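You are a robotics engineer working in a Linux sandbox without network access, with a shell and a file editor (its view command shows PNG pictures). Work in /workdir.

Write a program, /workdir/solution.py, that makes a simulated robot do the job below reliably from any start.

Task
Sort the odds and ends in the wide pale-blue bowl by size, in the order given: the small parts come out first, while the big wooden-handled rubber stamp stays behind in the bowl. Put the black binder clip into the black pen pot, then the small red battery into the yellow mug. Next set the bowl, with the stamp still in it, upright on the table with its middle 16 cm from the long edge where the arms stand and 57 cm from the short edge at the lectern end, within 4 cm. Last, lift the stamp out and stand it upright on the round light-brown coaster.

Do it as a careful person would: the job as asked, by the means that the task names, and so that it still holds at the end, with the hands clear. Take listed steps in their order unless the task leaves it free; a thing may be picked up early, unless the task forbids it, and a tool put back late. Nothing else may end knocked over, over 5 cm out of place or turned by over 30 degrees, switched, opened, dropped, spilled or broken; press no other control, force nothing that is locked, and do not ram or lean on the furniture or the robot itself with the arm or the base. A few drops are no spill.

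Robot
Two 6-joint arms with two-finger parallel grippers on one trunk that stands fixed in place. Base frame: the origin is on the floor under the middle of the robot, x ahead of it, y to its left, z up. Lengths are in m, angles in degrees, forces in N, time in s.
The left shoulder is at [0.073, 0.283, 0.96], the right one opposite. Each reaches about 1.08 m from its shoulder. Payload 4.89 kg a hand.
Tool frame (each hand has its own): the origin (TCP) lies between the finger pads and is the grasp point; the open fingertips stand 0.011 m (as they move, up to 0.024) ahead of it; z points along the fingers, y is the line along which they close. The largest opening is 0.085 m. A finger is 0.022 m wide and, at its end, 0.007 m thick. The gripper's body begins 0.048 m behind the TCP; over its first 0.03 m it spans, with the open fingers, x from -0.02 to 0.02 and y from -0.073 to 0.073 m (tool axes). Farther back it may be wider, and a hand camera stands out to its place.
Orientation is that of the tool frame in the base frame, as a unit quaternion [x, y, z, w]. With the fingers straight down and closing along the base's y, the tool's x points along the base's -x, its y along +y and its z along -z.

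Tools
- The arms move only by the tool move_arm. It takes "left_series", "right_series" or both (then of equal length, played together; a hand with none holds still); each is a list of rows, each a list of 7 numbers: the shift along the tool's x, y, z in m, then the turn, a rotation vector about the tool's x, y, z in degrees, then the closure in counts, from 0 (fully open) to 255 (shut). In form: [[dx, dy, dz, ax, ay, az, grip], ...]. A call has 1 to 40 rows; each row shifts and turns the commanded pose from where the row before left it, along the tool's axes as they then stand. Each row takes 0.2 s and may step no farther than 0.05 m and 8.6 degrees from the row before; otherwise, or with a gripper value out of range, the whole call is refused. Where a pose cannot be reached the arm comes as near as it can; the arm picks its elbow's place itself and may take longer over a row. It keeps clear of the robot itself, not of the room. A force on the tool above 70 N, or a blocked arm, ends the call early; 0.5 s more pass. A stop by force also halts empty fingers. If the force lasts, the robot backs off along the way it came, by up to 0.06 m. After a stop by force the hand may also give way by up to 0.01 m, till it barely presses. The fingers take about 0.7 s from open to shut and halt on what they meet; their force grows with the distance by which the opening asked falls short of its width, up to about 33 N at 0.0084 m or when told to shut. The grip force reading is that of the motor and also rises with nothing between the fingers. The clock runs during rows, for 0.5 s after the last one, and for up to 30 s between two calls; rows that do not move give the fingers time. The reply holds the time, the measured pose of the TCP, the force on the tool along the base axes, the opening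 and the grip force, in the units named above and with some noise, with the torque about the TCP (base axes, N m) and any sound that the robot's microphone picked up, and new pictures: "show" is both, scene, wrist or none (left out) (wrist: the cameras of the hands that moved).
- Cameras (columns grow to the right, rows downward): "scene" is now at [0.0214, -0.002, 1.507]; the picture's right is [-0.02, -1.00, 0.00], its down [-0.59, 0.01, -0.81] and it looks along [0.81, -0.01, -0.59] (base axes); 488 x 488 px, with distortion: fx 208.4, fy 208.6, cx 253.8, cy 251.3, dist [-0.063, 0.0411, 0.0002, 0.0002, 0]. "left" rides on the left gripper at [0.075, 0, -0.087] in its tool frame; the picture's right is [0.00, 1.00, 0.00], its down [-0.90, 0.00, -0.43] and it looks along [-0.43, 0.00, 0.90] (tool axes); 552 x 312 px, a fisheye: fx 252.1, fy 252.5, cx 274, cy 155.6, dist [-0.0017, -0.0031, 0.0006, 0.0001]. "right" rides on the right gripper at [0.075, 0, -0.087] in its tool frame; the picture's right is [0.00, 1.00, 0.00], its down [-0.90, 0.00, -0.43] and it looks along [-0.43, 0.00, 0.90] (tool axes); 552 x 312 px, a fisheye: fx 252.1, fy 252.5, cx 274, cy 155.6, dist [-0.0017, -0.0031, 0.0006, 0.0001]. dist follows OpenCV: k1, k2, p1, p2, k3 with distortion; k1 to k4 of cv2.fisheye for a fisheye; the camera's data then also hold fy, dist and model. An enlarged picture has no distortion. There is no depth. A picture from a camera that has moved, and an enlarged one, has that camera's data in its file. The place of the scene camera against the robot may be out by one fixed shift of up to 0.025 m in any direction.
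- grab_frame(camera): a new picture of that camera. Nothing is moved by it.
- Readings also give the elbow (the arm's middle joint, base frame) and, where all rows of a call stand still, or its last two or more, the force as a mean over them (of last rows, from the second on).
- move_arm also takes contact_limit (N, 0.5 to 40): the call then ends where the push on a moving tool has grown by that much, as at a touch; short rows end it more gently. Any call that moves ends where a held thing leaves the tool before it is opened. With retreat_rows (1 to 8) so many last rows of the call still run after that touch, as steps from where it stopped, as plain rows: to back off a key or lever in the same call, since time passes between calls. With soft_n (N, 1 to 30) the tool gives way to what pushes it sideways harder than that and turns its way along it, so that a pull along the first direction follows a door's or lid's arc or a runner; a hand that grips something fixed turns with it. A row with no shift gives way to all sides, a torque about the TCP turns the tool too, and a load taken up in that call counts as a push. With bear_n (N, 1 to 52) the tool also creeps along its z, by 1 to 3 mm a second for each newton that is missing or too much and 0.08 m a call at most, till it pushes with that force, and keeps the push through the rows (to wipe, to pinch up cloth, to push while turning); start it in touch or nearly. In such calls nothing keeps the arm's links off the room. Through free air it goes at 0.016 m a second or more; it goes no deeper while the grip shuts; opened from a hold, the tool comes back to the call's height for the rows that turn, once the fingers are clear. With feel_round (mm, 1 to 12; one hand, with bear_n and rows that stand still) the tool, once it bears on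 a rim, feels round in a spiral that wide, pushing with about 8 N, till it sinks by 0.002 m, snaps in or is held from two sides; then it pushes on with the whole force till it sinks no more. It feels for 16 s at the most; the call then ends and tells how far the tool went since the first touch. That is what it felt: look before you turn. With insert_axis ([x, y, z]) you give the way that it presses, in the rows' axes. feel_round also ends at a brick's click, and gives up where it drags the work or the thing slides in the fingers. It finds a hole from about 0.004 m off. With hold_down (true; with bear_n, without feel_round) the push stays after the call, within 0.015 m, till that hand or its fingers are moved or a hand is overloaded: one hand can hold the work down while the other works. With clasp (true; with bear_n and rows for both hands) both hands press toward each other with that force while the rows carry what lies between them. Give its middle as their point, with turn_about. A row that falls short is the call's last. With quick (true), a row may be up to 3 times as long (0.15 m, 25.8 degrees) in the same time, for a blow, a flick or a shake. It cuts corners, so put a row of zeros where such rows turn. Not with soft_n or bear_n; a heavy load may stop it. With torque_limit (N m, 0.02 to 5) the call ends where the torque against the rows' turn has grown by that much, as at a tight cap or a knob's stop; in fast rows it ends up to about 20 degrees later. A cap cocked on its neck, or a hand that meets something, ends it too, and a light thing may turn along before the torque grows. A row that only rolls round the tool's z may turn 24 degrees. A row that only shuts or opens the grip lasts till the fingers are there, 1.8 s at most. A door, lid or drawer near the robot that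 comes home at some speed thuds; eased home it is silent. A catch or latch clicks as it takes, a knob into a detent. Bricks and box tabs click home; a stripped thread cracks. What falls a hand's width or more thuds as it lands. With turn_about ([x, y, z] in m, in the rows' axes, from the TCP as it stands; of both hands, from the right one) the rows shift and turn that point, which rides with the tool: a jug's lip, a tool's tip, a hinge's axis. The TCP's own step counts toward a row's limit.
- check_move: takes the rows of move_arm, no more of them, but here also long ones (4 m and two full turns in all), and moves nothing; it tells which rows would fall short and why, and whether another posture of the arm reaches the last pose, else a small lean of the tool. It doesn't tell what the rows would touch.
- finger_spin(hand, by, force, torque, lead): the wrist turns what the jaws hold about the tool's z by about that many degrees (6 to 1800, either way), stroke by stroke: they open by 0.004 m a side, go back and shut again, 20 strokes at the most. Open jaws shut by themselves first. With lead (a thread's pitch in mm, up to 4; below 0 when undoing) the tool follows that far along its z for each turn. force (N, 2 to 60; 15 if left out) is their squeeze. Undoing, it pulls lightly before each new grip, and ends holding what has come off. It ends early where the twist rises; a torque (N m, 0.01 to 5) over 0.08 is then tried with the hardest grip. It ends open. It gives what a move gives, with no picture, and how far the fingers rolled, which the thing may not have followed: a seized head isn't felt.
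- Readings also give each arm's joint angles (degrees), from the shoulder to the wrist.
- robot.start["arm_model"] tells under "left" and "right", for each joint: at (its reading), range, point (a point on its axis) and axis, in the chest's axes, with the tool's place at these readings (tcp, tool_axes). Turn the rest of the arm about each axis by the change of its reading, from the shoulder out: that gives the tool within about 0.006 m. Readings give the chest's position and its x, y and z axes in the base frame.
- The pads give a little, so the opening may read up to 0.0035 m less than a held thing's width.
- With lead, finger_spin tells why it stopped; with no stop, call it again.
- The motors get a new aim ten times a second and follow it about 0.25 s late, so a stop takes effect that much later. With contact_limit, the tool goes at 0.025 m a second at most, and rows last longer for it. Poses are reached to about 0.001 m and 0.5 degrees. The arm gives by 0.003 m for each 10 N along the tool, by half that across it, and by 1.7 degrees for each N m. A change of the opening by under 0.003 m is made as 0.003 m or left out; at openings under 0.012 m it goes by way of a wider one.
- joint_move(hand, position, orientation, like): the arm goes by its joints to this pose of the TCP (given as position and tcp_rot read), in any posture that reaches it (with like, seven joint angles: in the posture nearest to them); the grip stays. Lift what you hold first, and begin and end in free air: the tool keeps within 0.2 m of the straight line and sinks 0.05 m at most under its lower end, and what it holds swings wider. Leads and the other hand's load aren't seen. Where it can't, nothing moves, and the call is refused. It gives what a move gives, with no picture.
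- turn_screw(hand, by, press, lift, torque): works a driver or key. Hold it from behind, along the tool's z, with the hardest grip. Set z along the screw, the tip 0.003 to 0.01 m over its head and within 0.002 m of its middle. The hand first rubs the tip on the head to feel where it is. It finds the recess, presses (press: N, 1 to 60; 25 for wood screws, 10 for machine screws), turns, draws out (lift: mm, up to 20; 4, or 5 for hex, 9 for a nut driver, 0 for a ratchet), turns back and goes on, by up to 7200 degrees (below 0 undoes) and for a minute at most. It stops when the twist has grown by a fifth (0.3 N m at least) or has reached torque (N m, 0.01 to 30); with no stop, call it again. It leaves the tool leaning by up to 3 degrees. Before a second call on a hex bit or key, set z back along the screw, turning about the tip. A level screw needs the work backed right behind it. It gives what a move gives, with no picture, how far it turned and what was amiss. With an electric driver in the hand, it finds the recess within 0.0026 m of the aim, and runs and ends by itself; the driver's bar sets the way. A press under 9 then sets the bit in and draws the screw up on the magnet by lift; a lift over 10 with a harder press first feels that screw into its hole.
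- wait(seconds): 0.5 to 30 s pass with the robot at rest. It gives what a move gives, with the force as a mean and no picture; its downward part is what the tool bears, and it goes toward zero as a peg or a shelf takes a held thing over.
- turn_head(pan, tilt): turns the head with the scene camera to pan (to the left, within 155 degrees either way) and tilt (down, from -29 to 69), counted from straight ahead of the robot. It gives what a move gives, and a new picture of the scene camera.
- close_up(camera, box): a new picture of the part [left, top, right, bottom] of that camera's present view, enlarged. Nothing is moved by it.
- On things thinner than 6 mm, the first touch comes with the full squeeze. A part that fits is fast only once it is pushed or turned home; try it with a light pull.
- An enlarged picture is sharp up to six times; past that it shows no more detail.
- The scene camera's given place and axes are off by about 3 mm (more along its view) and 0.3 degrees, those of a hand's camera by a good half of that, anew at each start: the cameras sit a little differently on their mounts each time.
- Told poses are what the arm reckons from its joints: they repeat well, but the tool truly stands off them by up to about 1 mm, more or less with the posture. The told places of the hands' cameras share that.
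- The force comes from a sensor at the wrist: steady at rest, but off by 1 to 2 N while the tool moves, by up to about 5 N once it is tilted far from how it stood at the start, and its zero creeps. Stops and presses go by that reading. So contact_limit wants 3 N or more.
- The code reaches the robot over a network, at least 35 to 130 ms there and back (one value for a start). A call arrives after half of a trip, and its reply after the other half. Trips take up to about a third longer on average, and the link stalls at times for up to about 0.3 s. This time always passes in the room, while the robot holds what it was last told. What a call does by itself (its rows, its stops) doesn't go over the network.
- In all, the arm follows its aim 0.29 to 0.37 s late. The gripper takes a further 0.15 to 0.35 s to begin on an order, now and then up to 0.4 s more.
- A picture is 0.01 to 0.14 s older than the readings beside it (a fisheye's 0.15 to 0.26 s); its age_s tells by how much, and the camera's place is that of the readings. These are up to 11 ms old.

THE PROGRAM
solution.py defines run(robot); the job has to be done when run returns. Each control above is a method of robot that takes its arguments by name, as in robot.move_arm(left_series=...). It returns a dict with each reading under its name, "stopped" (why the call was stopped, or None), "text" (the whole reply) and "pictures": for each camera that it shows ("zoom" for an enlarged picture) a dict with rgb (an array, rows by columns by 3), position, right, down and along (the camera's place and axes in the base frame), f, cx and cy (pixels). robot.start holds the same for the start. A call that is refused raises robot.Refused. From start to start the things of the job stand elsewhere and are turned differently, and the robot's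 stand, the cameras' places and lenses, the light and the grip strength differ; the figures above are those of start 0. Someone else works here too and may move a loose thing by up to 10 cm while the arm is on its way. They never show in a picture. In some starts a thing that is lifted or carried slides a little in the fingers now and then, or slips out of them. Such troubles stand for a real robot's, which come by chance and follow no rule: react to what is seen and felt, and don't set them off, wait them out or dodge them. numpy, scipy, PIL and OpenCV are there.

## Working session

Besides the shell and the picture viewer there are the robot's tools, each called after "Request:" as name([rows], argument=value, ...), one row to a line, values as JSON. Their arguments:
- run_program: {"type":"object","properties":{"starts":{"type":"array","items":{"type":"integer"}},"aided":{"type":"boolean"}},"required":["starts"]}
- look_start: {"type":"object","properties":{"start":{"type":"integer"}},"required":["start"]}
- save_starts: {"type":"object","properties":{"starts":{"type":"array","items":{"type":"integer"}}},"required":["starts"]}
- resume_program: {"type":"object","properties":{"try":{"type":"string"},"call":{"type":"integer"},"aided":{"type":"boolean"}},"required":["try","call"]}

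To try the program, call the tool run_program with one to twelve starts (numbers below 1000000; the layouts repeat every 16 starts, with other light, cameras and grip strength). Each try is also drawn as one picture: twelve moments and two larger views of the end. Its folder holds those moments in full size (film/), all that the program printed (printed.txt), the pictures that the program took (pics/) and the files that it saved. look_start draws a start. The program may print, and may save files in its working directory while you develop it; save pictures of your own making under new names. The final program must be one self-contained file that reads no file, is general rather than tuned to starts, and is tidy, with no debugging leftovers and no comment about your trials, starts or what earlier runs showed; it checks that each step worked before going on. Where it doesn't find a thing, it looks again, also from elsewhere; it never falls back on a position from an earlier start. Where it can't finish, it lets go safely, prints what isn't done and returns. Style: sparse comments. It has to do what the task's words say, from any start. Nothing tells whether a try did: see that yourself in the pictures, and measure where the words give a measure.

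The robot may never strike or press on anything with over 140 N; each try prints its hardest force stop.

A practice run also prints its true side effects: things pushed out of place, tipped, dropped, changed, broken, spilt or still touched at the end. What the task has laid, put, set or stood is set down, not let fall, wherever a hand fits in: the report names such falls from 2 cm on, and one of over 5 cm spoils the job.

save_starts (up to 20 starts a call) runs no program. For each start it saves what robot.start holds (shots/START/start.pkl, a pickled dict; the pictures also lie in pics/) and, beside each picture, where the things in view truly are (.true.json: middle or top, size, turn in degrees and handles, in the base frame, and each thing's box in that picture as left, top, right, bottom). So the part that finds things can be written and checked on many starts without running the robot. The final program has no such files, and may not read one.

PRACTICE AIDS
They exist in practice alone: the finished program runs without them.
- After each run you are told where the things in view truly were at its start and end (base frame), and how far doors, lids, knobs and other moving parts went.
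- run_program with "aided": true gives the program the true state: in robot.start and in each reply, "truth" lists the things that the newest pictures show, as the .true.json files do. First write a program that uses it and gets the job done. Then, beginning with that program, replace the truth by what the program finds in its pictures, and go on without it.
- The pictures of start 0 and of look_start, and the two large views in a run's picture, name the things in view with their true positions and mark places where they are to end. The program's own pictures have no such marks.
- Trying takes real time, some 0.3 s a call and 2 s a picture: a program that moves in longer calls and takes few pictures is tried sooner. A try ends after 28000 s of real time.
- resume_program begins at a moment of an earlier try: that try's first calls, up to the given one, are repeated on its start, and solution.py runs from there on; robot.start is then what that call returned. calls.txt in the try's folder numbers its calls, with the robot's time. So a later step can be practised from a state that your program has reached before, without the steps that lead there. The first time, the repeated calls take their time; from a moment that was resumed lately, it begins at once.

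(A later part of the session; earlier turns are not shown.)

```bash
cd /workdir && cat src/f_job.py
```

```text
# ---------------------------------------------------------------- the job

STEPS = {"clip": "the binder clip is not in the pen pot", "battery": "the battery is not in the mug",
         "bowl": "the bowl is not in its place", "stamp": "the stamp does not stand on the coaster"}
DETOUR = {"pot": "bowl", "mug": "bowl", "coaster": "spare"}
CARRY_HEIGHTS = {"clip": (0.12, 0.17), "battery": (0.12, 0.17),
                 "bowl": (0.03, 0.06, 0.125, 0.17), "stamp": (0.04, 0.06, 0.095, 0.13, 0.17)}
LIFT = {"bowl": 0.03, "stamp": 0.04}
YAWS = turn(Z, np.arange(0, 360, 10.0))
TRIES = 9


class Job:
    def __init__(self, robot):
        self.arms = Arms(robot)
        self.scout = Scout(robot, self.arms)
        self.things = self.scout.things
        self.finished, self.missed, self.pushed = set(), [], []
        self.grasp = self.way_out = self.doubted = self.spare = None

    def work(self):
        self.scout.survey()
        for name in [*STEPS, "bowl"]:
            self.see_to(name)
            if name == "battery":
                self.spare = self.things["bowl"].p

    def see_to(self, name):
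        """Looks, and acts, until the thing is seen to be where it belongs."""
        if name not in self.finished:
            self.look_ahead(name)
        self.finished.discard(name)
        for attempt in range(TRIES + 1):
            self.locate(name)
            strayed = name == "bowl" and "stamp" not in self.finished and not self.scout.is_in("stamp", "bowl")
            if self.in_place(name) and not strayed:
                self.finished.add(name)
                return
            if attempt == TRIES:
                raise Stuck(f"the {name} could not be moved")
            if name == "stamp" and not self.bowl_stayed():
                self.see_to("bowl")
            elif strayed:
                self.bring("stamp", "bowl")
            else:
                self.bring(name, TARGET[name])

    def goal(self):
        return apply(self.scout.table, np.array([[FROM_LONG_EDGE, -FROM_SHORT_EDGE, 0]]))[0]

    def in_place(self, name):
        pose = self.things[name]
        if name == "bowl":
            return apart(pose.p, self.goal()) < 0.028
        if name == "stamp":
            return angle(pose.R[:, 2], Z) < 10 and apart(pose.p, self.things["coaster"].p) < 0.022
        return self.scout.is_in(name, TARGET[name])

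    def bowl_stayed(self):
        if not self.scout.is_in("stamp", "bowl"):
            self.scout.find_round(self.hand_for("bowl"), "bowl")
        return self.in_place("bowl")

    def hand_for(self, name):
        ends = [self.things[n].p for n in (name if name in self.things else "bowl", TARGET[name]) if n in self.things]
        return nearer_hand(np.mean(ends if len(ends) == 2 else [*ends, self.goal()], 0))

    def look_ahead(self, name):
        if name == "bowl":
            picture = self.scout.look(self.hand_for(name), self.goal(), 0.34, 0.22)
            for other in self.things.keys() & set(TARGET.values()):
                self.scout.notice(other, picture, self.things[other].p, 0.11)
        else:
            self.scout.find_round(self.hand_for(name), TARGET[name])

    def locate(self, name):
        hand = self.hand_for(name)
        if name != "bowl":
            self.scout.find_small(hand, name)
        elif "stamp" in self.finished:
            self.scout.find_round(hand, name)
        else:
            inside = self.scout.is_in("stamp", "bowl")
            self.scout.find_small(hand, "stamp")
            if not inside:
                self.scout.find_round(hand, name)

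    def aim(self, name, target):
        if target in ("pot", "mug"):
            return Aim(target, None, 0, 0)
        if target == "table":
            poses = spread(disc(self.goal(), 0.02, 0.01), UPRIGHT[None])
            return Aim(target, poses, 250 * apart(poses.p, self.goal()), 0.03)
        if target == "spare":
            return self.righting
        floor = on_table(self.things[target].p, ROUND[target].floor)
        if target == "coaster":
            return Aim(target, spread(floor[None], YAWS), 0, 0.034)
        poses = lying(name, disc(floor, 0.025, 0.025), resting(name))
        return Aim(target, poses, angle(poses.R[..., 2], Z) / 30, 0.09)

    @cached_property
    def righting(self):
        """A fallen stamp is stood up where the bowl was, or first laid there so that it can be."""
        upright = Aim("spare", spread(self.spare[None], YAWS), 0, 0.04)
        laid = lying("stamp", self.spare[None], resting("stamp")[::2])
        laid = pick_out(laid, laid.R[:, 2, 2] < 0.5)
        onward = [self.choose("stamp", upright, {**self.things, "stamp": pose})[0] for pose in map(Pose, *laid)]
        poses = Pose(*map(np.concatenate, zip(upright.poses, laid, Pose(laid.p, laid.R @ turn(Z, 180.0)))))
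        return Aim("spare", poses, np.concatenate([np.zeros(len(YAWS)), 13 - np.array(onward * 2)]), 0.04)

    def choose(self, name, aim, things):
        """The grasp that is best both for taking the thing and for putting it down, after its score."""
        best, first, ways = (-np.inf, None), self.hand_for(name), pinches(name, things[name])
        strange = apart(things[name].p, self.spare) if aim.target == "spare" else 0  # unknown things may stand near
        for hand in sorted(SIDE, key=lambda other: other != first):
            for grasp in plan_grasps(hand, name, things, ways, 500 if aim.poses else 6, self.missed):
                if aim.poses and grasp.score + BEST_PLACE - np.min(aim.costs) <= best[0]:
                    break
                place = plan_placing(name, grasp, compose(inverse(grasp.pose), things[name]), things, aim)
                if place:
                    risk = 2 * (hand != first) + strange * max(angle(grasp.pose.R[:, 2], -Z) - 15, 0) / 2
                    risk += Rotation.from_matrix(grasp.pose.R.T @ place.pose.R).magnitude() / 3
                    best = max(best, (grasp.score + place.score - risk, grasp), key=lambda choice: choice[0])
        return best

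    def plan(self, name, target):
        """The aim and the grasp; what lies awkwardly is first put where it can be taken anew."""
        fallen = target == "coaster" and angle(self.things[name].R[:, 2], Z) > 20
        aim = self.aim(name, "spare" if fallen else target)
        _, grasp = self.choose(name, aim, self.things)
        if aim.target in DETOUR and (not grasp or grasp.score < 0):
            detour = self.aim(name, DETOUR[aim.target])
            _, other = self.choose(name, detour, self.things)
            if other and (not grasp or other.score > grasp.score + 3):
                return detour, other
        return aim, grasp

    def way_to_free(self, name, grasp):
        """A nudge, if a small thing lies too close to a wall or to the stamp to be taken well."""
        misses = sum(norm(pose.p - self.things[name].p) < 0.04 for pose in self.missed)
        if name in ("bowl", "stamp") or (grasp and grasp.score > 1 + 2 * misses):
            return None
        movable = self.scout.within("bowl") if self.scout.is_in(name, "bowl") else [name]
        options = [nudge for thing in movable for nudge in nudges(thing, self.things, self.scout.on_top, self.pushed)]
        nudge = plan_nudge(self.hand_for(name), name, self.things, options)
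        return nudge if nudge and (not grasp or nudge.score > grasp.score - 2 * misses) else None

    def bring(self, name, target):
        aim, grasp = self.plan(name, target)
        nudge = self.way_to_free(name, grasp)
        self.grasp = nudge.press if nudge else grasp
        try:
            if nudge:
                (self.move_aside if nudge.name == "stamp" else self.push)(nudge)
            elif grasp:
                self.take(name, grasp, 0.091 if name == "stamp" and self.scout.is_in(name, "bowl") else LIFT.get(name))
                self.deliver(name, aim, grasp)
        except Lost as lost:
            self.fell(*lost.args)
        except Setback:
            pass
        self.back_off()

    def fell(self, name, pose):
        self.scout.put(name, Pose(on_table(pose.p), UPRIGHT if name == "bowl" else pose.R))

    def unmoved(self, hand, names):
        """Whether the hand, from where it is, sees the things where they were."""
        first = names[0]
        picture = self.scout.eyes.from_hand(hand, middle_of(first, self.things[first]), 0.1)
        unsure = 0.004 * (self.scout.eyes.error[hand] is None)
        for name in names:
            pose = self.things[name]
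            fit = self.scout.eyes.fit_near(name, self.scout.clear_view(name, picture), pose)
            there = credible(name, fit, 0.7) if name in SOLID else fit.outline > 0.32
            if not there or apart(fit.pose.p, pose.p) > (0.003 if name in SOLID else 0.005) + unsure:
                return False
        return True

    def approach(self, name, grasp):
        hand, pose = grasp.hand, self.things[name]
        self.arms.open(hand, grasp.gap)
        if not self.scout.go(hand, grasp.hover):
            self.missed.append(grasp.pose)
            raise Setback
        confirmed = self.doubted is not None and norm(self.doubted.p - pose.p) < 0.003
        if not confirmed and not self.unmoved(hand, ["bowl", name] if self.scout.is_in(name, "bowl") else [name]):
            self.doubted = pose
            raise Setback
        self.way_out = grasp.hover

    def move_aside(self, nudge):
        """Shifts the stamp within the bowl, just clear of its floor."""
        grasp, self.missed = nudge.press, []
        self.take(nudge.name, grasp, nudge.lift)
        there = compose(nudge.motion, grasp.pose)
        self.arms.feel(grasp.hand, shifted(there, nudge.lift * Z))
        self.set_down(grasp, there)

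    def push(self, nudge):
        arms, name, press, hand = self.arms, nudge.name, nudge.press, nudge.press.hand
        self.approach(name, press)
        self.missed, self.pushed = [], [*self.pushed, press.pose]
        arms.feel(hand, shifted(press.pose, 0.006 * press.pose.R[:, 2]), 3.0)
        if norm(arms.pose(hand).p - press.pose.p) < 0.01:
            arms.follow(hand, [shifted(arms.pose(hand), nudge.lift * Z)])
            end = compose(nudge.motion, arms.pose(hand))
            arms.feel(hand, shifted(end, 0.004 * unit(end.p - arms.pose(hand).p)), 8.0)
            self.things[name] = compose(nudge.motion, self.things[name])
            self.way_out = compose(compose(arms.pose(hand), inverse(press.pose)), press.hover)

    def take(self, name, grasp, lift):
        arms, hand, pose = self.arms, grasp.hand, self.things[name]
        self.approach(name, grasp)
        arms.feel(hand, grasp.pose)
        if norm(arms.pose(hand).p - grasp.pose.p) < 0.003:
            arms.shut(hand, grasp.width)
            if max(0.0015, 0.8 * grasp.width - 0.003) < arms.gap(hand) < grasp.width + 0.004:
                arms.load[hand] = Load(name, compose(inverse(arms.pose(hand)), pose), arms.gap(hand))
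                arms.follow(hand, [shifted(grasp.pose, lift * Z) if lift else grasp.hover], 0.02)
                self.way_out = None
                return
        self.missed.append(grasp.pose)
        raise Setback

    def carry(self, hand, goal):
        """Slowly and no higher than need be: past the bowl's rim, the stamp comes down to the table at once."""
        name, held, _ = self.arms.load[hand]
        here, bowl, heights = self.arms.pose(hand), self.things["bowl"].p, CARRY_HEIGHTS[name]
        stamp, things = compose(here, held), self.scout.obstacles(hand)
        leaving = name == "stamp" and stamp.R[2, 2] > 0.9 and apart(here.p, bowl) < 0.08 and apart(goal.p, bowl) > 0.2
        for veer in (0.0, 20.0, -20.0, 40.0, -40.0) if leaving else ():
            outside = on_table(bowl + 0.145 * turn(Z, veer) @ unit(on_table(goal.p) - bowl), heights[0])
            low = shifted(here, outside - stamp.p)
            room = min(clearance(low, self.arms.balls(hand), things), wrist_clearance(hand, low, things))
            if room > 0.018 and posture(hand, low).slack > 0:
                self.scout.go(hand, low, heights[2:], 0.022)
                break
        return self.scout.go(hand, goal, heights, 0.022)

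    def deliver(self, name, aim, grasp):
        hand, target = grasp.hand, aim.target
        sure = target not in ROUND
        if name == "stamp":
            self.scout.look_at_load(hand)
        for _ in range(4):
            place = plan_placing(name, grasp, self.arms.load[hand].held, self.things, aim)
            if not place or not self.carry(hand, place.hover):
                return
            if sure or self.unmoved(hand, [target]):
                if self.set_down(grasp, place.pose) if aim.poses else self.insert(grasp, place):
                    return
                self.arms.follow(hand, [place.hover], 0.02)
            if target in ROUND:
                before = self.things[target]
                self.scout.find_round(hand, target)
                aim, sure = self.aim(name, target), apart(self.things[target].p, before.p) < 0.004

    def insert(self, grasp, place):
        self.way_out = place.hover
        self.grasp = grasp._replace(gap=grasp.width + RELEASE)  # wider, the fingers would jam
        self.arms.feel(grasp.hand, place.pose, 3.0)
        if norm(self.arms.pose(grasp.hand).p - place.pose.p) > 0.012:
            return False
        self.release(grasp.hand, self.grasp.gap)
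        return True

    def set_down(self, grasp, pose):
        """Lowers the thing until it is borne; it may hang lower in the fingers than it did."""
        arms, hand, name = self.arms, grasp.hand, self.arms.load[grasp.hand].name
        for _ in range(4):
            before = arms.pose(hand).p[2]
            touched = arms.feel(hand, shifted(pose, -0.025 * Z), 3.5)
            now = arms.pose(hand).p[2]
            if not touched or now < pose.p[2] + 0.004 or before - now < 0.002:
                break
        if now > pose.p[2] + 0.034:
            return False
        self.way_out = withdrawn(name, arms.pose(hand), hand_balls(grasp.gap))
        self.release(hand, grasp.gap)
        return True

    def release(self, hand, gap):
        load = self.arms.load[hand]
        pose = compose(self.arms.pose(hand), load.held)
        self.arms.open(hand, gap)
        self.scout.sights.clear()
        self.scout.put(load.name, Pose(on_table(pose.p), UPRIGHT) if load.name == "bowl" else pose)

    def back_off(self):
        """Puts back what is still held, and takes the hand out of the way."""
        if not self.grasp:
            return
        grasp, hand = self.grasp, self.grasp.hand
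        if self.arms.load[hand]:
            try:
                self.carry(hand, shifted(grasp.pose, 0.04 * Z))
                self.set_down(grasp, grasp.pose)
            except Lost as lost:
                self.fell(*lost.args)
        if self.arms.grip[hand] == SHUT:
            self.arms.open(hand, grasp.gap)
        if self.way_out:
            self.arms.follow(hand, [self.way_out], 0.02)
        self.arms.open(hand, WIDE_OPEN)
        self.grasp = self.way_out = None


def run(robot):
    job = Job(robot)
    try:
        job.work()
    except Exception as trouble:  # whatever stops the job, nothing may stay in the hands
        print(f"Stopped: {trouble}.")
        job.back_off()
    for hand in SIDE:
        job.scout.park(hand)
    left = [text for name, text in STEPS.items() if name not in job.finished]
    print("Not done: " + "; ".join(left) + "." if left else "All done.")
```

```bash
cd /workdir && cat src/e_scout.py src/e_eyes.py src/e_arms.py src/a_head.py
```

```text
# ---------------------------------------------------------------- finding things

class Stuck(Exception):
    """The job cannot go on."""


STRAY = {"clip": 0.2, "battery": 0.65, "stamp": 0.4}  # how far from where it was last known a thing can have got


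class Scout:
    """Keeps track of where things are, by taking the hands' cameras to them."""

    def __init__(self, robot, arms):
        self.arms, self.eyes = arms, Eyes(robot, arms)
        self.things, self.table, self.unseen, self.sights = {}, None, set(SOLID), []

    def obstacles(self, hand):
        load = self.arms.load[hand]
        return without(self.things, load.name, *self.within(load.name)) if load else self.things

    def is_in(self, name, vessel):
        return (name in self.things and vessel in self.things
                and apart(middle_of(name, self.things[name]), self.things[vessel].p) < ROUND[vessel].radius - 0.004)

    def within(self, vessel):
        return [name for name in SOLID if vessel in ROUND and self.is_in(name, vessel)]

    def put(self, name, pose):
        for inside in self.within(name):
            self.things[inside] = compose(compose(pose, inverse(self.things[name])), self.things[inside])
        self.things[name] = pose

    def park(self, hand):
        return self.arms.travel(hand, Pose(PARKING * [1, SIDE[hand], 1], DOWN), self.obstacles(hand))

    def go(self, hand, pose, heights=TRAVEL_HEIGHTS, step=0.04):
        for other in SIDE.keys() - {hand}:
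            self.park(other)
        return self.arms.travel(hand, pose, self.obstacles(hand), heights, step)

    def look(self, hand, target, distance, radius, **wishes):
        """A picture of the target by that hand, or by the other if it is out of reach and nothing is held."""
        for hand in [hand] if self.arms.load[hand] else sorted(SIDE, key=lambda other: other != hand):
            here, balls = self.arms.pose(hand), self.arms.balls(hand)
            pose = plan_view(hand, here, self.obstacles(hand), target, distance, balls, **wishes)
            if pose is not None:
                self.go(hand, pose)
                return self.eyes.from_hand(hand, target, radius)
        return None

    def look_again(self, first, target, radius, **wishes):
        """Adds a slanting view, from another side than the last times."""
        sights = [unit(target - first.position), *self.sights[-2:]]
        other = self.look(first.hand, target, 0.22, radius, unlike=sights, **wishes)
        if not other:
            return [first]
        self.sights.append(unit(target - other.position))
        return [first, other]

    def on_top(self, points, margin=0.0):
        x, y = np.moveaxis(apply(inverse(self.table), points)[..., :2], -1, 0)
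        return (x > margin) & (x < TABLE_DEPTH - margin) & (y < -margin)

    def top_only(self, picture, place, radius):
        around = disc(on_table(place), radius, 0.01)
        return picture.masked(around[self.on_top(around, -0.005)], keep=True)

    def sweep(self, hand, first, reach=np.inf):
        """Wide views of the table, outward from the first place."""
        x, y = grid(np.arange(0.1, 0.6, 0.2), np.arange(-1.5, -0.05, 0.2))
        places = apply(self.table, np.column_stack([x, y, 0 * x]))
        places = places[apart(places, first) < reach + 0.08]
        for place in [on_table(first), *places[np.argsort(apart(places, first))]]:
            picture = self.look(hand if self.arms.load[hand] else nearer_hand(place), place, 0.34, 0.2)
            if picture:
                yield picture, place

    def survey(self):
        for hand in SIDE:
            self.park(hand)
        self.find_table()
        self.park("left")
        targets = [apply(self.table, np.array([[0.3, y, 0]]))[0] for y in (-0.35, -0.75, -1.15)]
        pictures = self.eyes.from_head(targets, 0.33)
        for name in ("bowl", "mug", "pot", "coaster", "jug", "tall glass", "glass"):
            fits = [fit_round(name, picture, target, 0.4, self.on_top) for picture, target in zip(pictures, targets)]
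            fits = [fit for fit in fits if credible(name, fit)]
            if fits:
                pose = self.things[name] = max(fits, key=merit).pose
                pictures = [picture.masked(apply(pose, LOOKS[name].lines.at * 1.08)) for picture in pictures]

    def find_table(self):
        """Measures the table's near corner at the lectern end, which is to the robot's left."""
        for xy in ((0.62, 0.76), (0.62, 0.6), (0.5, 0.9), (0.75, 0.9), (0.45, 0.65)):
            corner = self.look("left", on_table(xy), 0.42, 0.32)
            fit = fit_table([corner], on_table(xy)) if corner else None
            if credible("table", fit):
                edge = self.look("left", apply(fit.pose, np.array([[0.03, -FROM_SHORT_EDGE, 0]]))[0], 0.42, 0.32)
                pictures = [corner, edge] if edge else [corner]
                fit = refine(LOOKS["table"], pictures, single(fit.pose), 0.008, RESTS, 0.001)
                if credible("table", fit):
                    self.table = fit.pose
                    return
        raise Stuck("the corner of the table is not to be seen")

    def notice(self, name, picture, middle, radius):
        picture = picture and self.clear_view(name, picture)
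        fit = picture and fit_round(name, picture, middle, radius, self.on_top)
        if not fit:
            return False
        fit = self.eyes.fit_near(name, picture, fit.pose, 0.008)
        expected = name in self.things and apart(fit.pose.p, self.things[name].p) < 0.012
        seen = credible(name, fit, 0.75 if expected else 1.0)
        if seen:
            self.put(name, self.things.get(name, fit.pose)._replace(p=fit.pose.p))
        return seen

    def mouth(self, vessel, inset=0.0):
        return self.things[vessel].p + ring(ROUND[vessel].inner - inset, ROUND[vessel].height, 24)

    def clear_view(self, name, picture):
        if name == "battery" and self.is_in(name, "bowl"):
            return picture.inside(self.mouth("bowl"))
        if name == "coaster":
            for other in self.things.keys() & VESSELS:
                picture = picture.masked(apply(self.things[other], LOOKS[other].lines.at))
        return picture

    def find_round(self, hand, name):
        """Returns a close picture from above, with the thing in its middle."""
        def close_look():
            for _ in range(3):
                aim = self.things[name].p
                picture = self.look(hand, aim + 0.6 * ROUND[name].height * Z, 0.22, ROUND[name].radius + 0.035)
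                if not self.notice(name, picture, aim, 0.11):
                    break
                at = self.things[name].p
                if apart(at, aim) < 0.025:
                    self.things[name] = Pose(at, handle_turn(picture, at) if name == "mug" else UPRIGHT)
                    return picture
            return None

        picture = close_look() if name in self.things else None
        if picture:
            return picture
        for wide, place in self.sweep(hand, self.things[name].p if name in self.things else self.arms.pose(hand).p):
            picture = self.notice(name, wide, place, 0.2) and close_look()
            if picture:
                return picture
        raise Stuck(f"the {name} is not to be seen")

    def look_into_bowl(self, hand, wanted, share=1.0):
        """Finds the bowl and, of the wanted things, those that are in it."""
        for _ in range(3):
            above = self.find_round(hand, "bowl")
            bowl, fresh = self.things["bowl"], self.eyes.error[above.hand] is None
            pictures = self.look_again(above, bowl.p + 0.03 * Z, 0.1, reverse=fresh)
            if fresh and len(pictures) == 2 and pictures[1].hand == above.hand:
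                self.eyes.calibrate(above.hand, pictures, bowl)
            fits = [self.eyes.fit_near("bowl", picture, bowl) for picture in pictures]
            if credible("bowl", fits[-1]) and apart(fits[0].pose.p, fits[-1].pose.p) < 0.008:
                break
        self.put("bowl", Pose(np.mean([fit.pose.p for fit in fits], 0), UPRIGHT))
        inside, found = [picture.inside(self.mouth("bowl")) for picture in pictures], []
        for name in sorted(wanted, reverse=True):
            fit = fit_small(name, pictures if name == "stamp" else inside, self.things, self.things["bowl"].p, 0.066)
            if credible(name, fit, share):
                self.things[name] = fit.pose
                self.unseen.discard(name)
                found.append(name)
                if name == "stamp":
                    inside = [picture.behind(placed(fit.pose, thing_balls(name)), 0.0015) for picture in inside]
        return found

    def look_into(self, hand, name, vessel):
        """Whether the thing is in its vessel: the clip shows as sharp edges on the plain floor, the battery as red."""
        above, shape = self.find_round(hand, vessel), ROUND[vessel]
        at = self.things[vessel].p

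        def shows_in(picture):
            within = picture.inside(self.mouth(vessel, 0.003))
            pixel = norm(at - picture.position) / picture.f / MM
            if name == "battery":
                return (within.free * within.colours["red"]).sum() * pixel ** 2 > 15
            floor = within.masked(at + ring(shape.inner - 0.007, shape.floor, 24), keep=True)
            return floor.free[norm(picture.edges) > 0.85].sum() * pixel > 100

        there = shows_in(above)
        if not there and name == "battery":  # it may stand on end
            there = shows_in(self.look_again(above, at + shape.height * Z, 0.07)[-1])
        if there:
            self.things[name] = pick_out(lying(name, on_table(at, shape.floor)[None], UPRIGHT[None]), 0)
        return there

    def look_at(self, hand, name, place):
        """Whether the thing lies or stands in the open near this place."""
        for _ in range(2):
            above = self.look(hand, place + 0.02 * Z, 0.22, 0.085)
            if not above:
                break
            pictures = self.look_again(above, place + 0.02 * Z, 0.085)
            pictures = [self.top_only(picture, place, 0.16) for picture in pictures]
            fit = fit_small(name, pictures, self.things, place, 0.055)
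            seen = on_table(middle_of(name, fit.pose))
            if credible(name, fit) and apart(seen, place) < 0.04:
                self.things[name] = fit.pose
                return True
            if not credible(name, fit, 0.75) or apart(seen, place) < 0.02:
                break
            place = seen
        return False

    def look_at_load(self, hand):
        """Measures how far the held thing has slid down, which the fingers' opening does not tell."""
        load, here = self.arms.load[hand], self.arms.pose(hand)
        was = compose(here, load.held)
        picture = self.eyes.from_hand(hand, middle_of(load.name, was), 0.09, of_load=True)
        poses = spread(was.p - np.arange(0, 0.04, 0.003)[:, None] * Z, was.R[None])
        fit = search(LOOKS[load.name], [picture], poses, 0.004, FLOATS, 4,
                     possible=lambda tried: apart(tried.p, was.p) < 0.008)
        sag = was.p[2] - fit.pose.p[2]
        if credible(load.name, fit, 0.75) and sag > 0.005:
            self.arms.load[hand] = load._replace(held=compose(inverse(here), shifted(was, -sag * Z)))

    def find_small(self, hand, name):
        """Looks where the thing was last known to be, and from there outward."""
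        if name not in self.things:
            self.things[name] = self.things.get("bowl", self.arms.pose(hand))
        last = on_table(middle_of(name, self.things[name]))
        others = sorted({*self.within("bowl"), *self.unseen} - {name})

        def in_bowl(share):
            hands = sorted(SIDE, key=lambda other: other != hand)
            return any(name in self.look_into_bowl(either, [name, *others], share) for either in hands)

        def in_vessel(vessel):
            if vessel == "bowl":
                return name in self.look_into_bowl(hand, [name, *others])
            if vessel == "coaster":
                self.find_round(hand, vessel)
                return self.look_at(hand, name, self.things[vessel].p)
            return self.look_into(hand, name, vessel)

        def possible(points):
            return self.on_top(points) & (apart(points, last) < STRAY[name])

        homes = [vessel for vessel in (TARGET[name], "bowl") if vessel in self.things]
        near = [vessel for vessel in homes if apart(last, self.things[vessel].p) < ROUND[vessel].radius + 0.04]
        del self.things[name]
        if any(in_vessel(vessel) for vessel in near):
            return
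        for n, (picture, place) in enumerate(self.sweep(hand, last, STRAY[name])):
            for spot in spots_like(name, self.top_only(picture, place, 0.28), self.things, place, 0.18, possible):
                if self.look_at(picture.hand, name, spot):
                    return
            if n == 0 and any(in_bowl(1.0) if vessel == "bowl" else in_vessel(vessel) for vessel in homes):
                return
        if not in_bowl(0.75):
            raise Stuck(f"the {name} is not to be seen")
# ---------------------------------------------------------------- the eyes

CAMERA_SLACK = 0.013


def camera_pose(view):
    return Pose(np.array(view["position"], float), np.column_stack([view["right"], view["down"], view["along"]]))


class Eyes:
    def __init__(self, robot, arms):
        self.robot, self.arms = robot, arms
        self.views = dict(robot.start["pictures"])
        self.mount = {hand: compose(inverse(arms.pose(hand)), camera_pose(self.views[hand])) for hand in SIDE}
        self.error = {hand: None for hand in SIDE}
        self.gains = {camera: white_balance(view["rgb"]) for camera, view in self.views.items()}

    def zoom(self, camera, where, target, radius):
        view = self.views[camera]
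        size = np.array(view["rgb"].shape[1::-1])
        ray = (target - where.p) @ where.R
        spot = unit(ray[:2]) * np.radians(angle(ray, Z)) if camera in SIDE else ray[:2] / ray[2]
        middle = np.clip(view["f"] * spot + [view["cx"], view["cy"]], 20, size - 20)
        half = np.clip(view["f"] * radius / norm(ray), 46, 190)
        box = np.clip([middle - half, middle + half], 0, size)
        reply = self.robot.close_up(camera=camera, box=box.astype(int).ravel().tolist())
        return Picture(reply["pictures"]["zoom"], self.gains[camera])

    def from_head(self, targets, radius):
        self.views["scene"] = self.robot.turn_head(pan=0, tilt=42)["pictures"]["scene"]
        return [self.zoom("scene", camera_pose(self.views["scene"]), target, radius) for target in targets]

    def from_hand(self, hand, target, radius, of_load=False):
        pose, balls = self.arms.pose(hand), hand_balls(self.arms.gap(hand)) if of_load else self.arms.balls(hand)
        picture = self.zoom(hand, compose(pose, self.mount[hand]), target, radius)
        picture = picture.behind(placed(pose, balls), 0.002)
        picture.hand, picture.tool = hand, pose.R
        if self.error[hand] is not None:
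            picture.position += pose.R @ self.error[hand]
        return picture

    def fit_near(self, name, picture, pose, step=0.004):
        """Until it is calibrated, a camera may be nearer or farther than it is told to be."""
        freedom = FLOATS if self.error[picture.hand] is None else SLIDES
        fit = refine(LOOKS[name], [picture], single(pose), step, freedom,
                     possible=lambda poses: np.abs(poses.p[:, 2] - pose.p[2]) < CAMERA_SLACK)
        sight = middle_of(name, fit.pose) - picture.position
        return fit._replace(pose=shifted(fit.pose, sight * (pose.p - fit.pose.p)[2] / sight[2]))

    def calibrate(self, hand, pictures, bowl):
        """Finds how far the camera sits off its told place, from views of the bowl with the hand turned round."""
        fits = [refine(LOOKS["bowl"], [picture], single(bowl), 0.008, FLOATS) for picture in pictures]
        system = np.vstack([np.hstack([-picture.tool, UPRIGHT[:, :2]]) for picture in pictures] + [0.2 * np.eye(3, 5)])
        seen = np.concatenate([fit.pose.p - bowl.p for fit in fits] + [np.zeros(3)])
        solution = np.linalg.lstsq(system, seen, rcond=None)[0]
        sound = norm(solution[:3]) < CAMERA_SLACK and norm(system @ solution - seen) < 0.004
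        if sound and all(credible("bowl", fit) for fit in fits):
            self.error[hand] = solution[:3]
            for picture in pictures:
                picture.position += picture.tool @ solution[:3]
# ---------------------------------------------------------------- the arms

Load = namedtuple("Load", "name held gap")


class Setback(Exception):
    """A step went amiss and can be tried again."""


class Lost(Setback):
    """The held thing has left the fingers; its name and its last pose are given."""


class Arms:
    def __init__(self, robot):
        self.robot, self.state = robot, robot.start
        self.grip = {hand: 0 for hand in SIDE}
        self.load = {hand: None for hand in SIDE}

    def pose(self, hand):
        return Pose(np.array(self.state[hand + "_position"], float),
                    Rotation.from_quat(self.state[hand + "_tcp_rot"]).as_matrix())

    def gap(self, hand):
        return self.state[hand + "_finger_gap"]

    def balls(self, hand):
        load = self.load[hand]
        return with_load(self.gap(hand), load.name, load.held) if load else hand_balls(self.gap(hand))

    def send(self, hand, rows, **options):
        self.state = self.robot.move_arm(**{hand + "_series": rows}, **options)
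        load, stopped = self.load[hand], self.state["stopped"]
        if load and (self.gap(hand) < 0.3 * load.gap or "left the tool" in (stopped or "")):
            self.load[hand] = None
            raise Lost(load.name, compose(self.pose(hand), load.held))
        return stopped

    def follow(self, hand, corners, step=0.04, degrees=8.0, **options):
        """Moves through the corners with soft ends; tells why it was stopped, if it was."""
        here = self.pose(hand)
        way = route(hand, [here, *corners], step / 8, degrees / 8)
        marks, n = [0], len(way.p)
        while marks[-1] < n:
            left = n - marks[-1]
            marks.append(marks[-1] + min(left, 8, 3 * len(marks), max(2, left // 2)))
        rows = []
        for i in marks[1:]:
            to = pick_out(way, i - 1)
            move = compose(inverse(here), to)
            rotation = Rotation.from_matrix(move.R).as_rotvec(degrees=True)
            rows.append([*move.p.tolist(), *rotation.tolist(), self.grip[hand]])
            here = to
        if not options:
            rows.append([0.0] * 6 + [self.grip[hand]])
        for i in range(0, len(rows), 40):
            stopped = self.send(hand, rows[i:i + 40], **options)
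            if stopped:
                return stopped
        return None

    def feel(self, hand, goal, limit=4.0):
        """Moves slowly to the goal; true if it touched something on the way."""
        return bool(self.follow(hand, [goal], 0.016, contact_limit=limit))

    def travel(self, hand, goal, things, heights=TRAVEL_HEIGHTS, step=0.04):
        for _ in range(3):
            here = self.pose(hand)
            off = norm(goal.p - here.p), Rotation.from_matrix(here.R.T @ goal.R).magnitude()
            if off[0] < 0.002 and off[1] < 0.015:
                return True
            near = off[0] < 0.07 and off[1] < 0.6
            corners = plan_route(hand, here, goal, self.balls(hand), things, (0.0, *heights) if near else heights)
            self.follow(hand, corners[1:], step)
        return norm(goal.p - self.pose(hand).p) < 0.004

    def open(self, hand, gap):
        self.load[hand] = None
        self.grip[hand] = int(np.clip(round(SHUT * (1 - gap / WIDE_OPEN)), 0, SHUT))
        self.send(hand, [[0.0] * 6 + [self.grip[hand]]])

    def shut(self, hand, width):
        """Closes in small steps, so as not to flick the thing, and then with full force."""
        steps = range(self.grip[hand] + 11, int(SHUT * (1 - (width - 0.004) / WIDE_OPEN)), 11)
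        counts = [c for c in steps if c < SHUT - 10]
        self.grip[hand] = SHUT
        self.send(hand, [[0.0] * 6 + [c] for c in counts + [SHUT] * 4])
"""Sort the odds and ends in the bowl: clip to the pen pot, battery to the mug,
bowl to its place on the table, stamp upright on the coaster."""
import copy
import itertools
from collections import namedtuple
from functools import cached_property

import cv2
import numpy as np
from scipy.spatial.transform import Rotation

MM = 0.001
TABLE_Z, TABLE_DEPTH = 0.75, 0.72
FROM_LONG_EDGE, FROM_SHORT_EDGE = 0.16, 0.57
X, Y, Z = np.eye(3)
DOWN = np.diag([-1.0, 1.0, -1.0])
SIDE = {"left": 1, "right": -1}
SHUT, WIDE_OPEN = 255, 0.0853
PARKING = np.array([0.42, 0.5, 1.1])
UPRIGHT = np.eye(3)
VESSELS = {"bowl", "pot", "mug"}
TARGET = {"clip": "pot", "battery": "mug", "bowl": "table", "stamp": "coaster"}

Pose = namedtuple("Pose", "p R")
Round = namedtuple("Round", "radius height inner foot floor")
ROUND = {
    "bowl": Round(0.0855, 0.064, 0.081, 0.068, 0.004),
    "pot": Round(0.041, 0.098, 0.037, 0.041, 0.004),
    "mug": Round(0.039, 0.095, 0.0345, 0.039, 0.007),
    "coaster": Round(0.050, 0.006, 0.0, 0.050, 0.006),
    "jug": Round(0.125, 0.225, 0.025, 0.125, 0.0),  # jug and glasses with a margin, as they are only to be avoided
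    "tall glass": Round(0.055, 0.160, 0.025, 0.055, 0.0),
    "glass": Round(0.055, 0.130, 0.025, 0.055, 0.0),
}
# Rounded boxes (middle, half size of the core, radius) in mm, in each thing's own frame.
SOLID = {
    "clip": [((0, -7.5, 0), (14, 1, 6.2), 2), ((0, 2, 0), (14, 6, 4), 2), ((0, 25, 0), (5, 13, 0), 2)],
    "battery": [((0, 0, 0), (0, 19, 0), 7.2)],
    "stamp": [((0, 0, 8.5), (28, 12, 5.5), 3), ((0, 0, 30), (0, 0, 12), 8),
              ((0, 0, 47), (0, 0, 0), 11.5), ((0, 0, 61), (0, 0, 2), 15)],
}
HANDLE = (57, 0, 52), (11, 3, 24), 8  # the mug's
KNOB = np.array([0, 0, 0.062])
# The stamp's block: closing axis, width, and where (x, y, z in mm) the pads may take it.
BLOCK_FACES = [(0, 0.062, [0], [-4, 4], [9, 15]), (1, 0.030, [-19, 0, 19], [0], [9, 15]),
               (2, 0.017, [-22, 22], [-3, 3], [8.5])]
```

```bash
cd /workdir && ls runs | tail -30; grep -n " NO " runs/044_start201/out.txt | head -60; wc -l runs/044_start20*/out.txt
```

```text
034_start140
034_start141
034_start142
034_start143
034_start144
034_start145
034_start146
034_start147
035_start138
040_start138
040_start142
040_start208
040_start234
040_start237
040_start243
040_start267
040_start274
041_start142
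042_start142
043_start142
043_start243
043_start267
044_start200
044_start201
044_start202
044_start203
044_start204
044_start205
044_start206
044_start207
5:       12 bowl NO  0.13 0.78 [0.656, 0.504, 0.75]  err [-193.7, 504.1]
7:       12 bowl NO  0.09 0.93 [0.644, -0.568, 0.75]  err [-206.5, -567.6]
8:       12 mug NO  0.67 0.01 [0.941, 0.387, 0.75]  err [188.0, 572.2]
13:       12 pot NO  0.33 0.86 [0.965, -0.712, 0.75]  err [13.2, -1106.5]
16:       12 coaster NO  0.23 0.56 [1.252, -0.222, 0.75]  err [312.2, -378.7]
17:       12 jug NO  0.21 0.00 [0.749, 0.14, 0.75]  
18:       12 jug NO  0.22 0.00 [1.074, -0.265, 0.75]  
20:       12 tall glass NO  0.37 0.00 [0.711, 0.426, 0.75]  err [-219.4, 675.9]
24:       12 glass NO  0.30 0.00 [1.079, -0.027, 0.75]  err [369.1, -457.0]
25:       12 glass NO  0.28 0.00 [1.168, -0.445, 0.75]  err [457.8, -875.2]
36:       18 stamp NO  0.36 0.51 [0.88, -0.004, 0.754] tilt 0 err [-1.1, 0.7, 0.5]
37:       18 clip NO  0.45 0.70 [0.849, 0.025, 0.761] tilt 7 err [-1.0, 1.1, -2.4]
137:       103 mug NO  0.11 0.05 [0.749, -0.186, 0.75]  err [-4.2, -1.3]
143:       107 stamp NO  0.41 0.47 [0.879, -0.005, 0.754] tilt 0 err [-1.7, 1.1, 0.5]
144:       109 stamp NO  0.40 0.00 [0.903, 0.097, 0.784] tilt 105 err [3.7, 70.4, -18.3]
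145:       109 stamp NO  0.17 0.22 [0.952, 0.121, 0.756] tilt 0 err [70.8, 126.9, 2.5]
146:       109 stamp NO  0.36 0.00 [0.777, -0.146, 0.784] tilt 105 err [-140.7, -139.0, -18.3]
150:       115 stamp NO  0.06 0.22 [0.964, 0.152, 0.771] tilt 90 err [48.9, 175.7, -21.0]
155:       119 stamp NO  0.37 0.61 [0.879, -0.006, 0.754] tilt 0 err [-1.9, 0.3, 0.5]
179:       134 stamp NO  0.41 0.52 [0.8, 0.152, 0.754] tilt 0 err [-2.0, 0.2, 0.5]
180:       136 stamp NO  0.18 0.24 [0.906, 0.138, 0.756] tilt 0 err [104.2, -14.1, 2.5]
181:       136 stamp NO  0.19 0.20 [0.914, 0.19, 0.756] tilt 0 err [112.3, 37.5, 2.5]
182:       136 stamp NO  0.15 0.19 [0.857, 0.181, 0.765] tilt 90 err [85.3, 5.3, -27.0]
186:       142 stamp NO  0.08 0.16 [0.963, 0.161, 0.771] tilt 90 err [122.8, 7.7, -21.0]
191:       146 stamp NO  0.35 0.67 [0.8, 0.152, 0.754] tilt 0 err [-2.2, 0.4, 0.5]
213:       161 stamp NO  0.41 0.70 [0.762, 0.21, 0.754] tilt 0 err [-2.4, 0.6, 0.5]
222:       167 stamp NO  0.35 0.58 [0.762, 0.209, 0.754] tilt 0 err [-1.5, 0.4, 0.5]
223:       169 stamp NO  0.14 0.34 [0.913, 0.183, 0.756] tilt 0 err [148.6, -25.6, 2.5]
224:       169 stamp NO  0.15 0.28 [0.91, 0.116, 0.771] tilt 90 err [168.8, -61.9, -21.0]
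225:       169 stamp NO  0.32 0.00 [0.768, 0.106, 0.784] tilt 105 err [-6.4, -67.1, -18.3]
229:       175 stamp NO  0.11 0.14 [0.941, 0.201, 0.79] tilt 105 err [178.0, -45.1, -12.3]
234:       179 stamp NO  0.38 0.59 [0.762, 0.209, 0.754] tilt 0 err [-1.9, 0.5, 0.5]
247:       193 stamp NO  0.46 0.41 [0.763, 0.208, 0.846] tilt 1 err [-1.5, 1.0, -0.1]
259:       200 stamp NO  0.38 0.45 [0.742, 0.205, 0.788] tilt 105 err [-2.6, 0.5, -0.3]
260:       202 stamp NO  0.21 0.24 [0.917, 0.19, 0.756] tilt 0 err [203.3, -34.6, 16.5]
261:       202 stamp NO  0.17 0.31 [0.908, 0.14, 0.756] tilt 0 err [193.6, -85.0, 16.5]
262:       202 stamp NO  0.14 0.29 [0.975, 0.15, 0.771] tilt 90 err [230.2, -52.0, -7.0]
266:       208 stamp NO  0.05 0.24 [0.969, 0.13, 0.771] tilt 90 err [237.8, -61.0, -7.0]
271:       212 stamp NO  0.39 0.40 [0.744, 0.206, 0.788] tilt 105 err [-1.7, 0.9, -0.3]
291:       234 stamp NO  0.50 0.24 [0.854, 0.004, 0.784] tilt 105 err [-1.1, -0.3, -0.3]
292:       234 stamp NO  0.23 0.24 [0.767, -0.159, 0.791] tilt 105 err [-92.6, -138.7, 6.7]
293:       234 stamp NO  0.20 0.22 [0.892, 0.179, 0.771] tilt 90 err [106.6, 185.4, -3.0]
297:       240 stamp NO  0.12 0.13 [0.903, 0.182, 0.79] tilt 105 err [110.8, 175.0, 5.7]
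302:       244 stamp NO  0.09 0.00 [0.783, 0.181, 0.788] tilt 105 err [-70.7, 215.3, 3.7]
307:       249 stamp NO  0.08 0.26 [0.702, 0.166, 0.788] tilt 105 err [-103.8, 213.3, 3.7]
308:       252 stamp NO  0.54 0.39 [0.854, 0.006, 0.784] tilt 105 err [-1.4, 0.8, -0.3]
309:       252 stamp NO  0.11 0.35 [0.903, 0.123, 0.771] tilt 90 err [111.1, 159.5, -3.0]
310:       252 stamp NO  0.12 0.34 [0.901, 0.178, 0.79] tilt 105 err [113.0, 178.6, 5.7]
319:       266 stamp NO  0.37 0.37 [0.855, 0.006, 0.784] tilt 105 err [0.0, 1.7, -0.3]
323:       269 stamp NO  0.53 0.38 [0.854, 0.005, 0.784] tilt 105 err [-1.0, 0.5, -0.3]
324:       269 stamp NO  0.19 0.31 [0.783, -0.024, 0.784] tilt 105 err [-5.7, 4.3, -0.3]
325:       269 stamp NO  0.14 0.23 [0.945, 0.121, 0.756] tilt 0 err [122.2, 135.2, 20.5]
329:       275 stamp NO  0.09 0.20 [0.913, 0.187, 0.79] tilt 105 err [124.5, 188.5, 5.7]
334:       279 stamp NO  0.11 0.00 [0.803, 0.199, 0.788] tilt 105 err [-52.3, 194.8, 3.7]
339:       285 stamp NO  0.04 0.18 [0.682, 0.206, 0.769] tilt 90 err [-105.3, 233.7, -5.0]
340:       289 stamp NO  0.55 0.37 [0.854, 0.005, 0.784] tilt 105 err [-1.6, 0.7, -0.3]
341:       289 stamp NO  0.11 0.30 [0.975, 0.13, 0.79] tilt 105 err [128.3, 172.4, 5.7]
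342:       289 stamp NO  0.12 0.29 [0.902, 0.178, 0.79] tilt 105 err [113.2, 178.3, 5.7]
360:       315 stamp NO  0.49 0.41 [0.847, -0.001, 0.75] tilt 0 err [0.0, 1.5, 0.5]
361:       315 stamp NO  0.15 0.44 [0.86, 0.048, 0.784] tilt 105 err [2.5, 14.1, -14.3]
   244 runs/044_start200/out.txt
   407 runs/044_start201/out.txt
   379 runs/044_start202/out.txt
   299 runs/044_start203/out.txt
   275 runs/044_start204/out.txt
   250 runs/044_start205/out.txt
   268 runs/044_start206/out.txt
   236 runs/044_start207/out.txt
  2358 total
```

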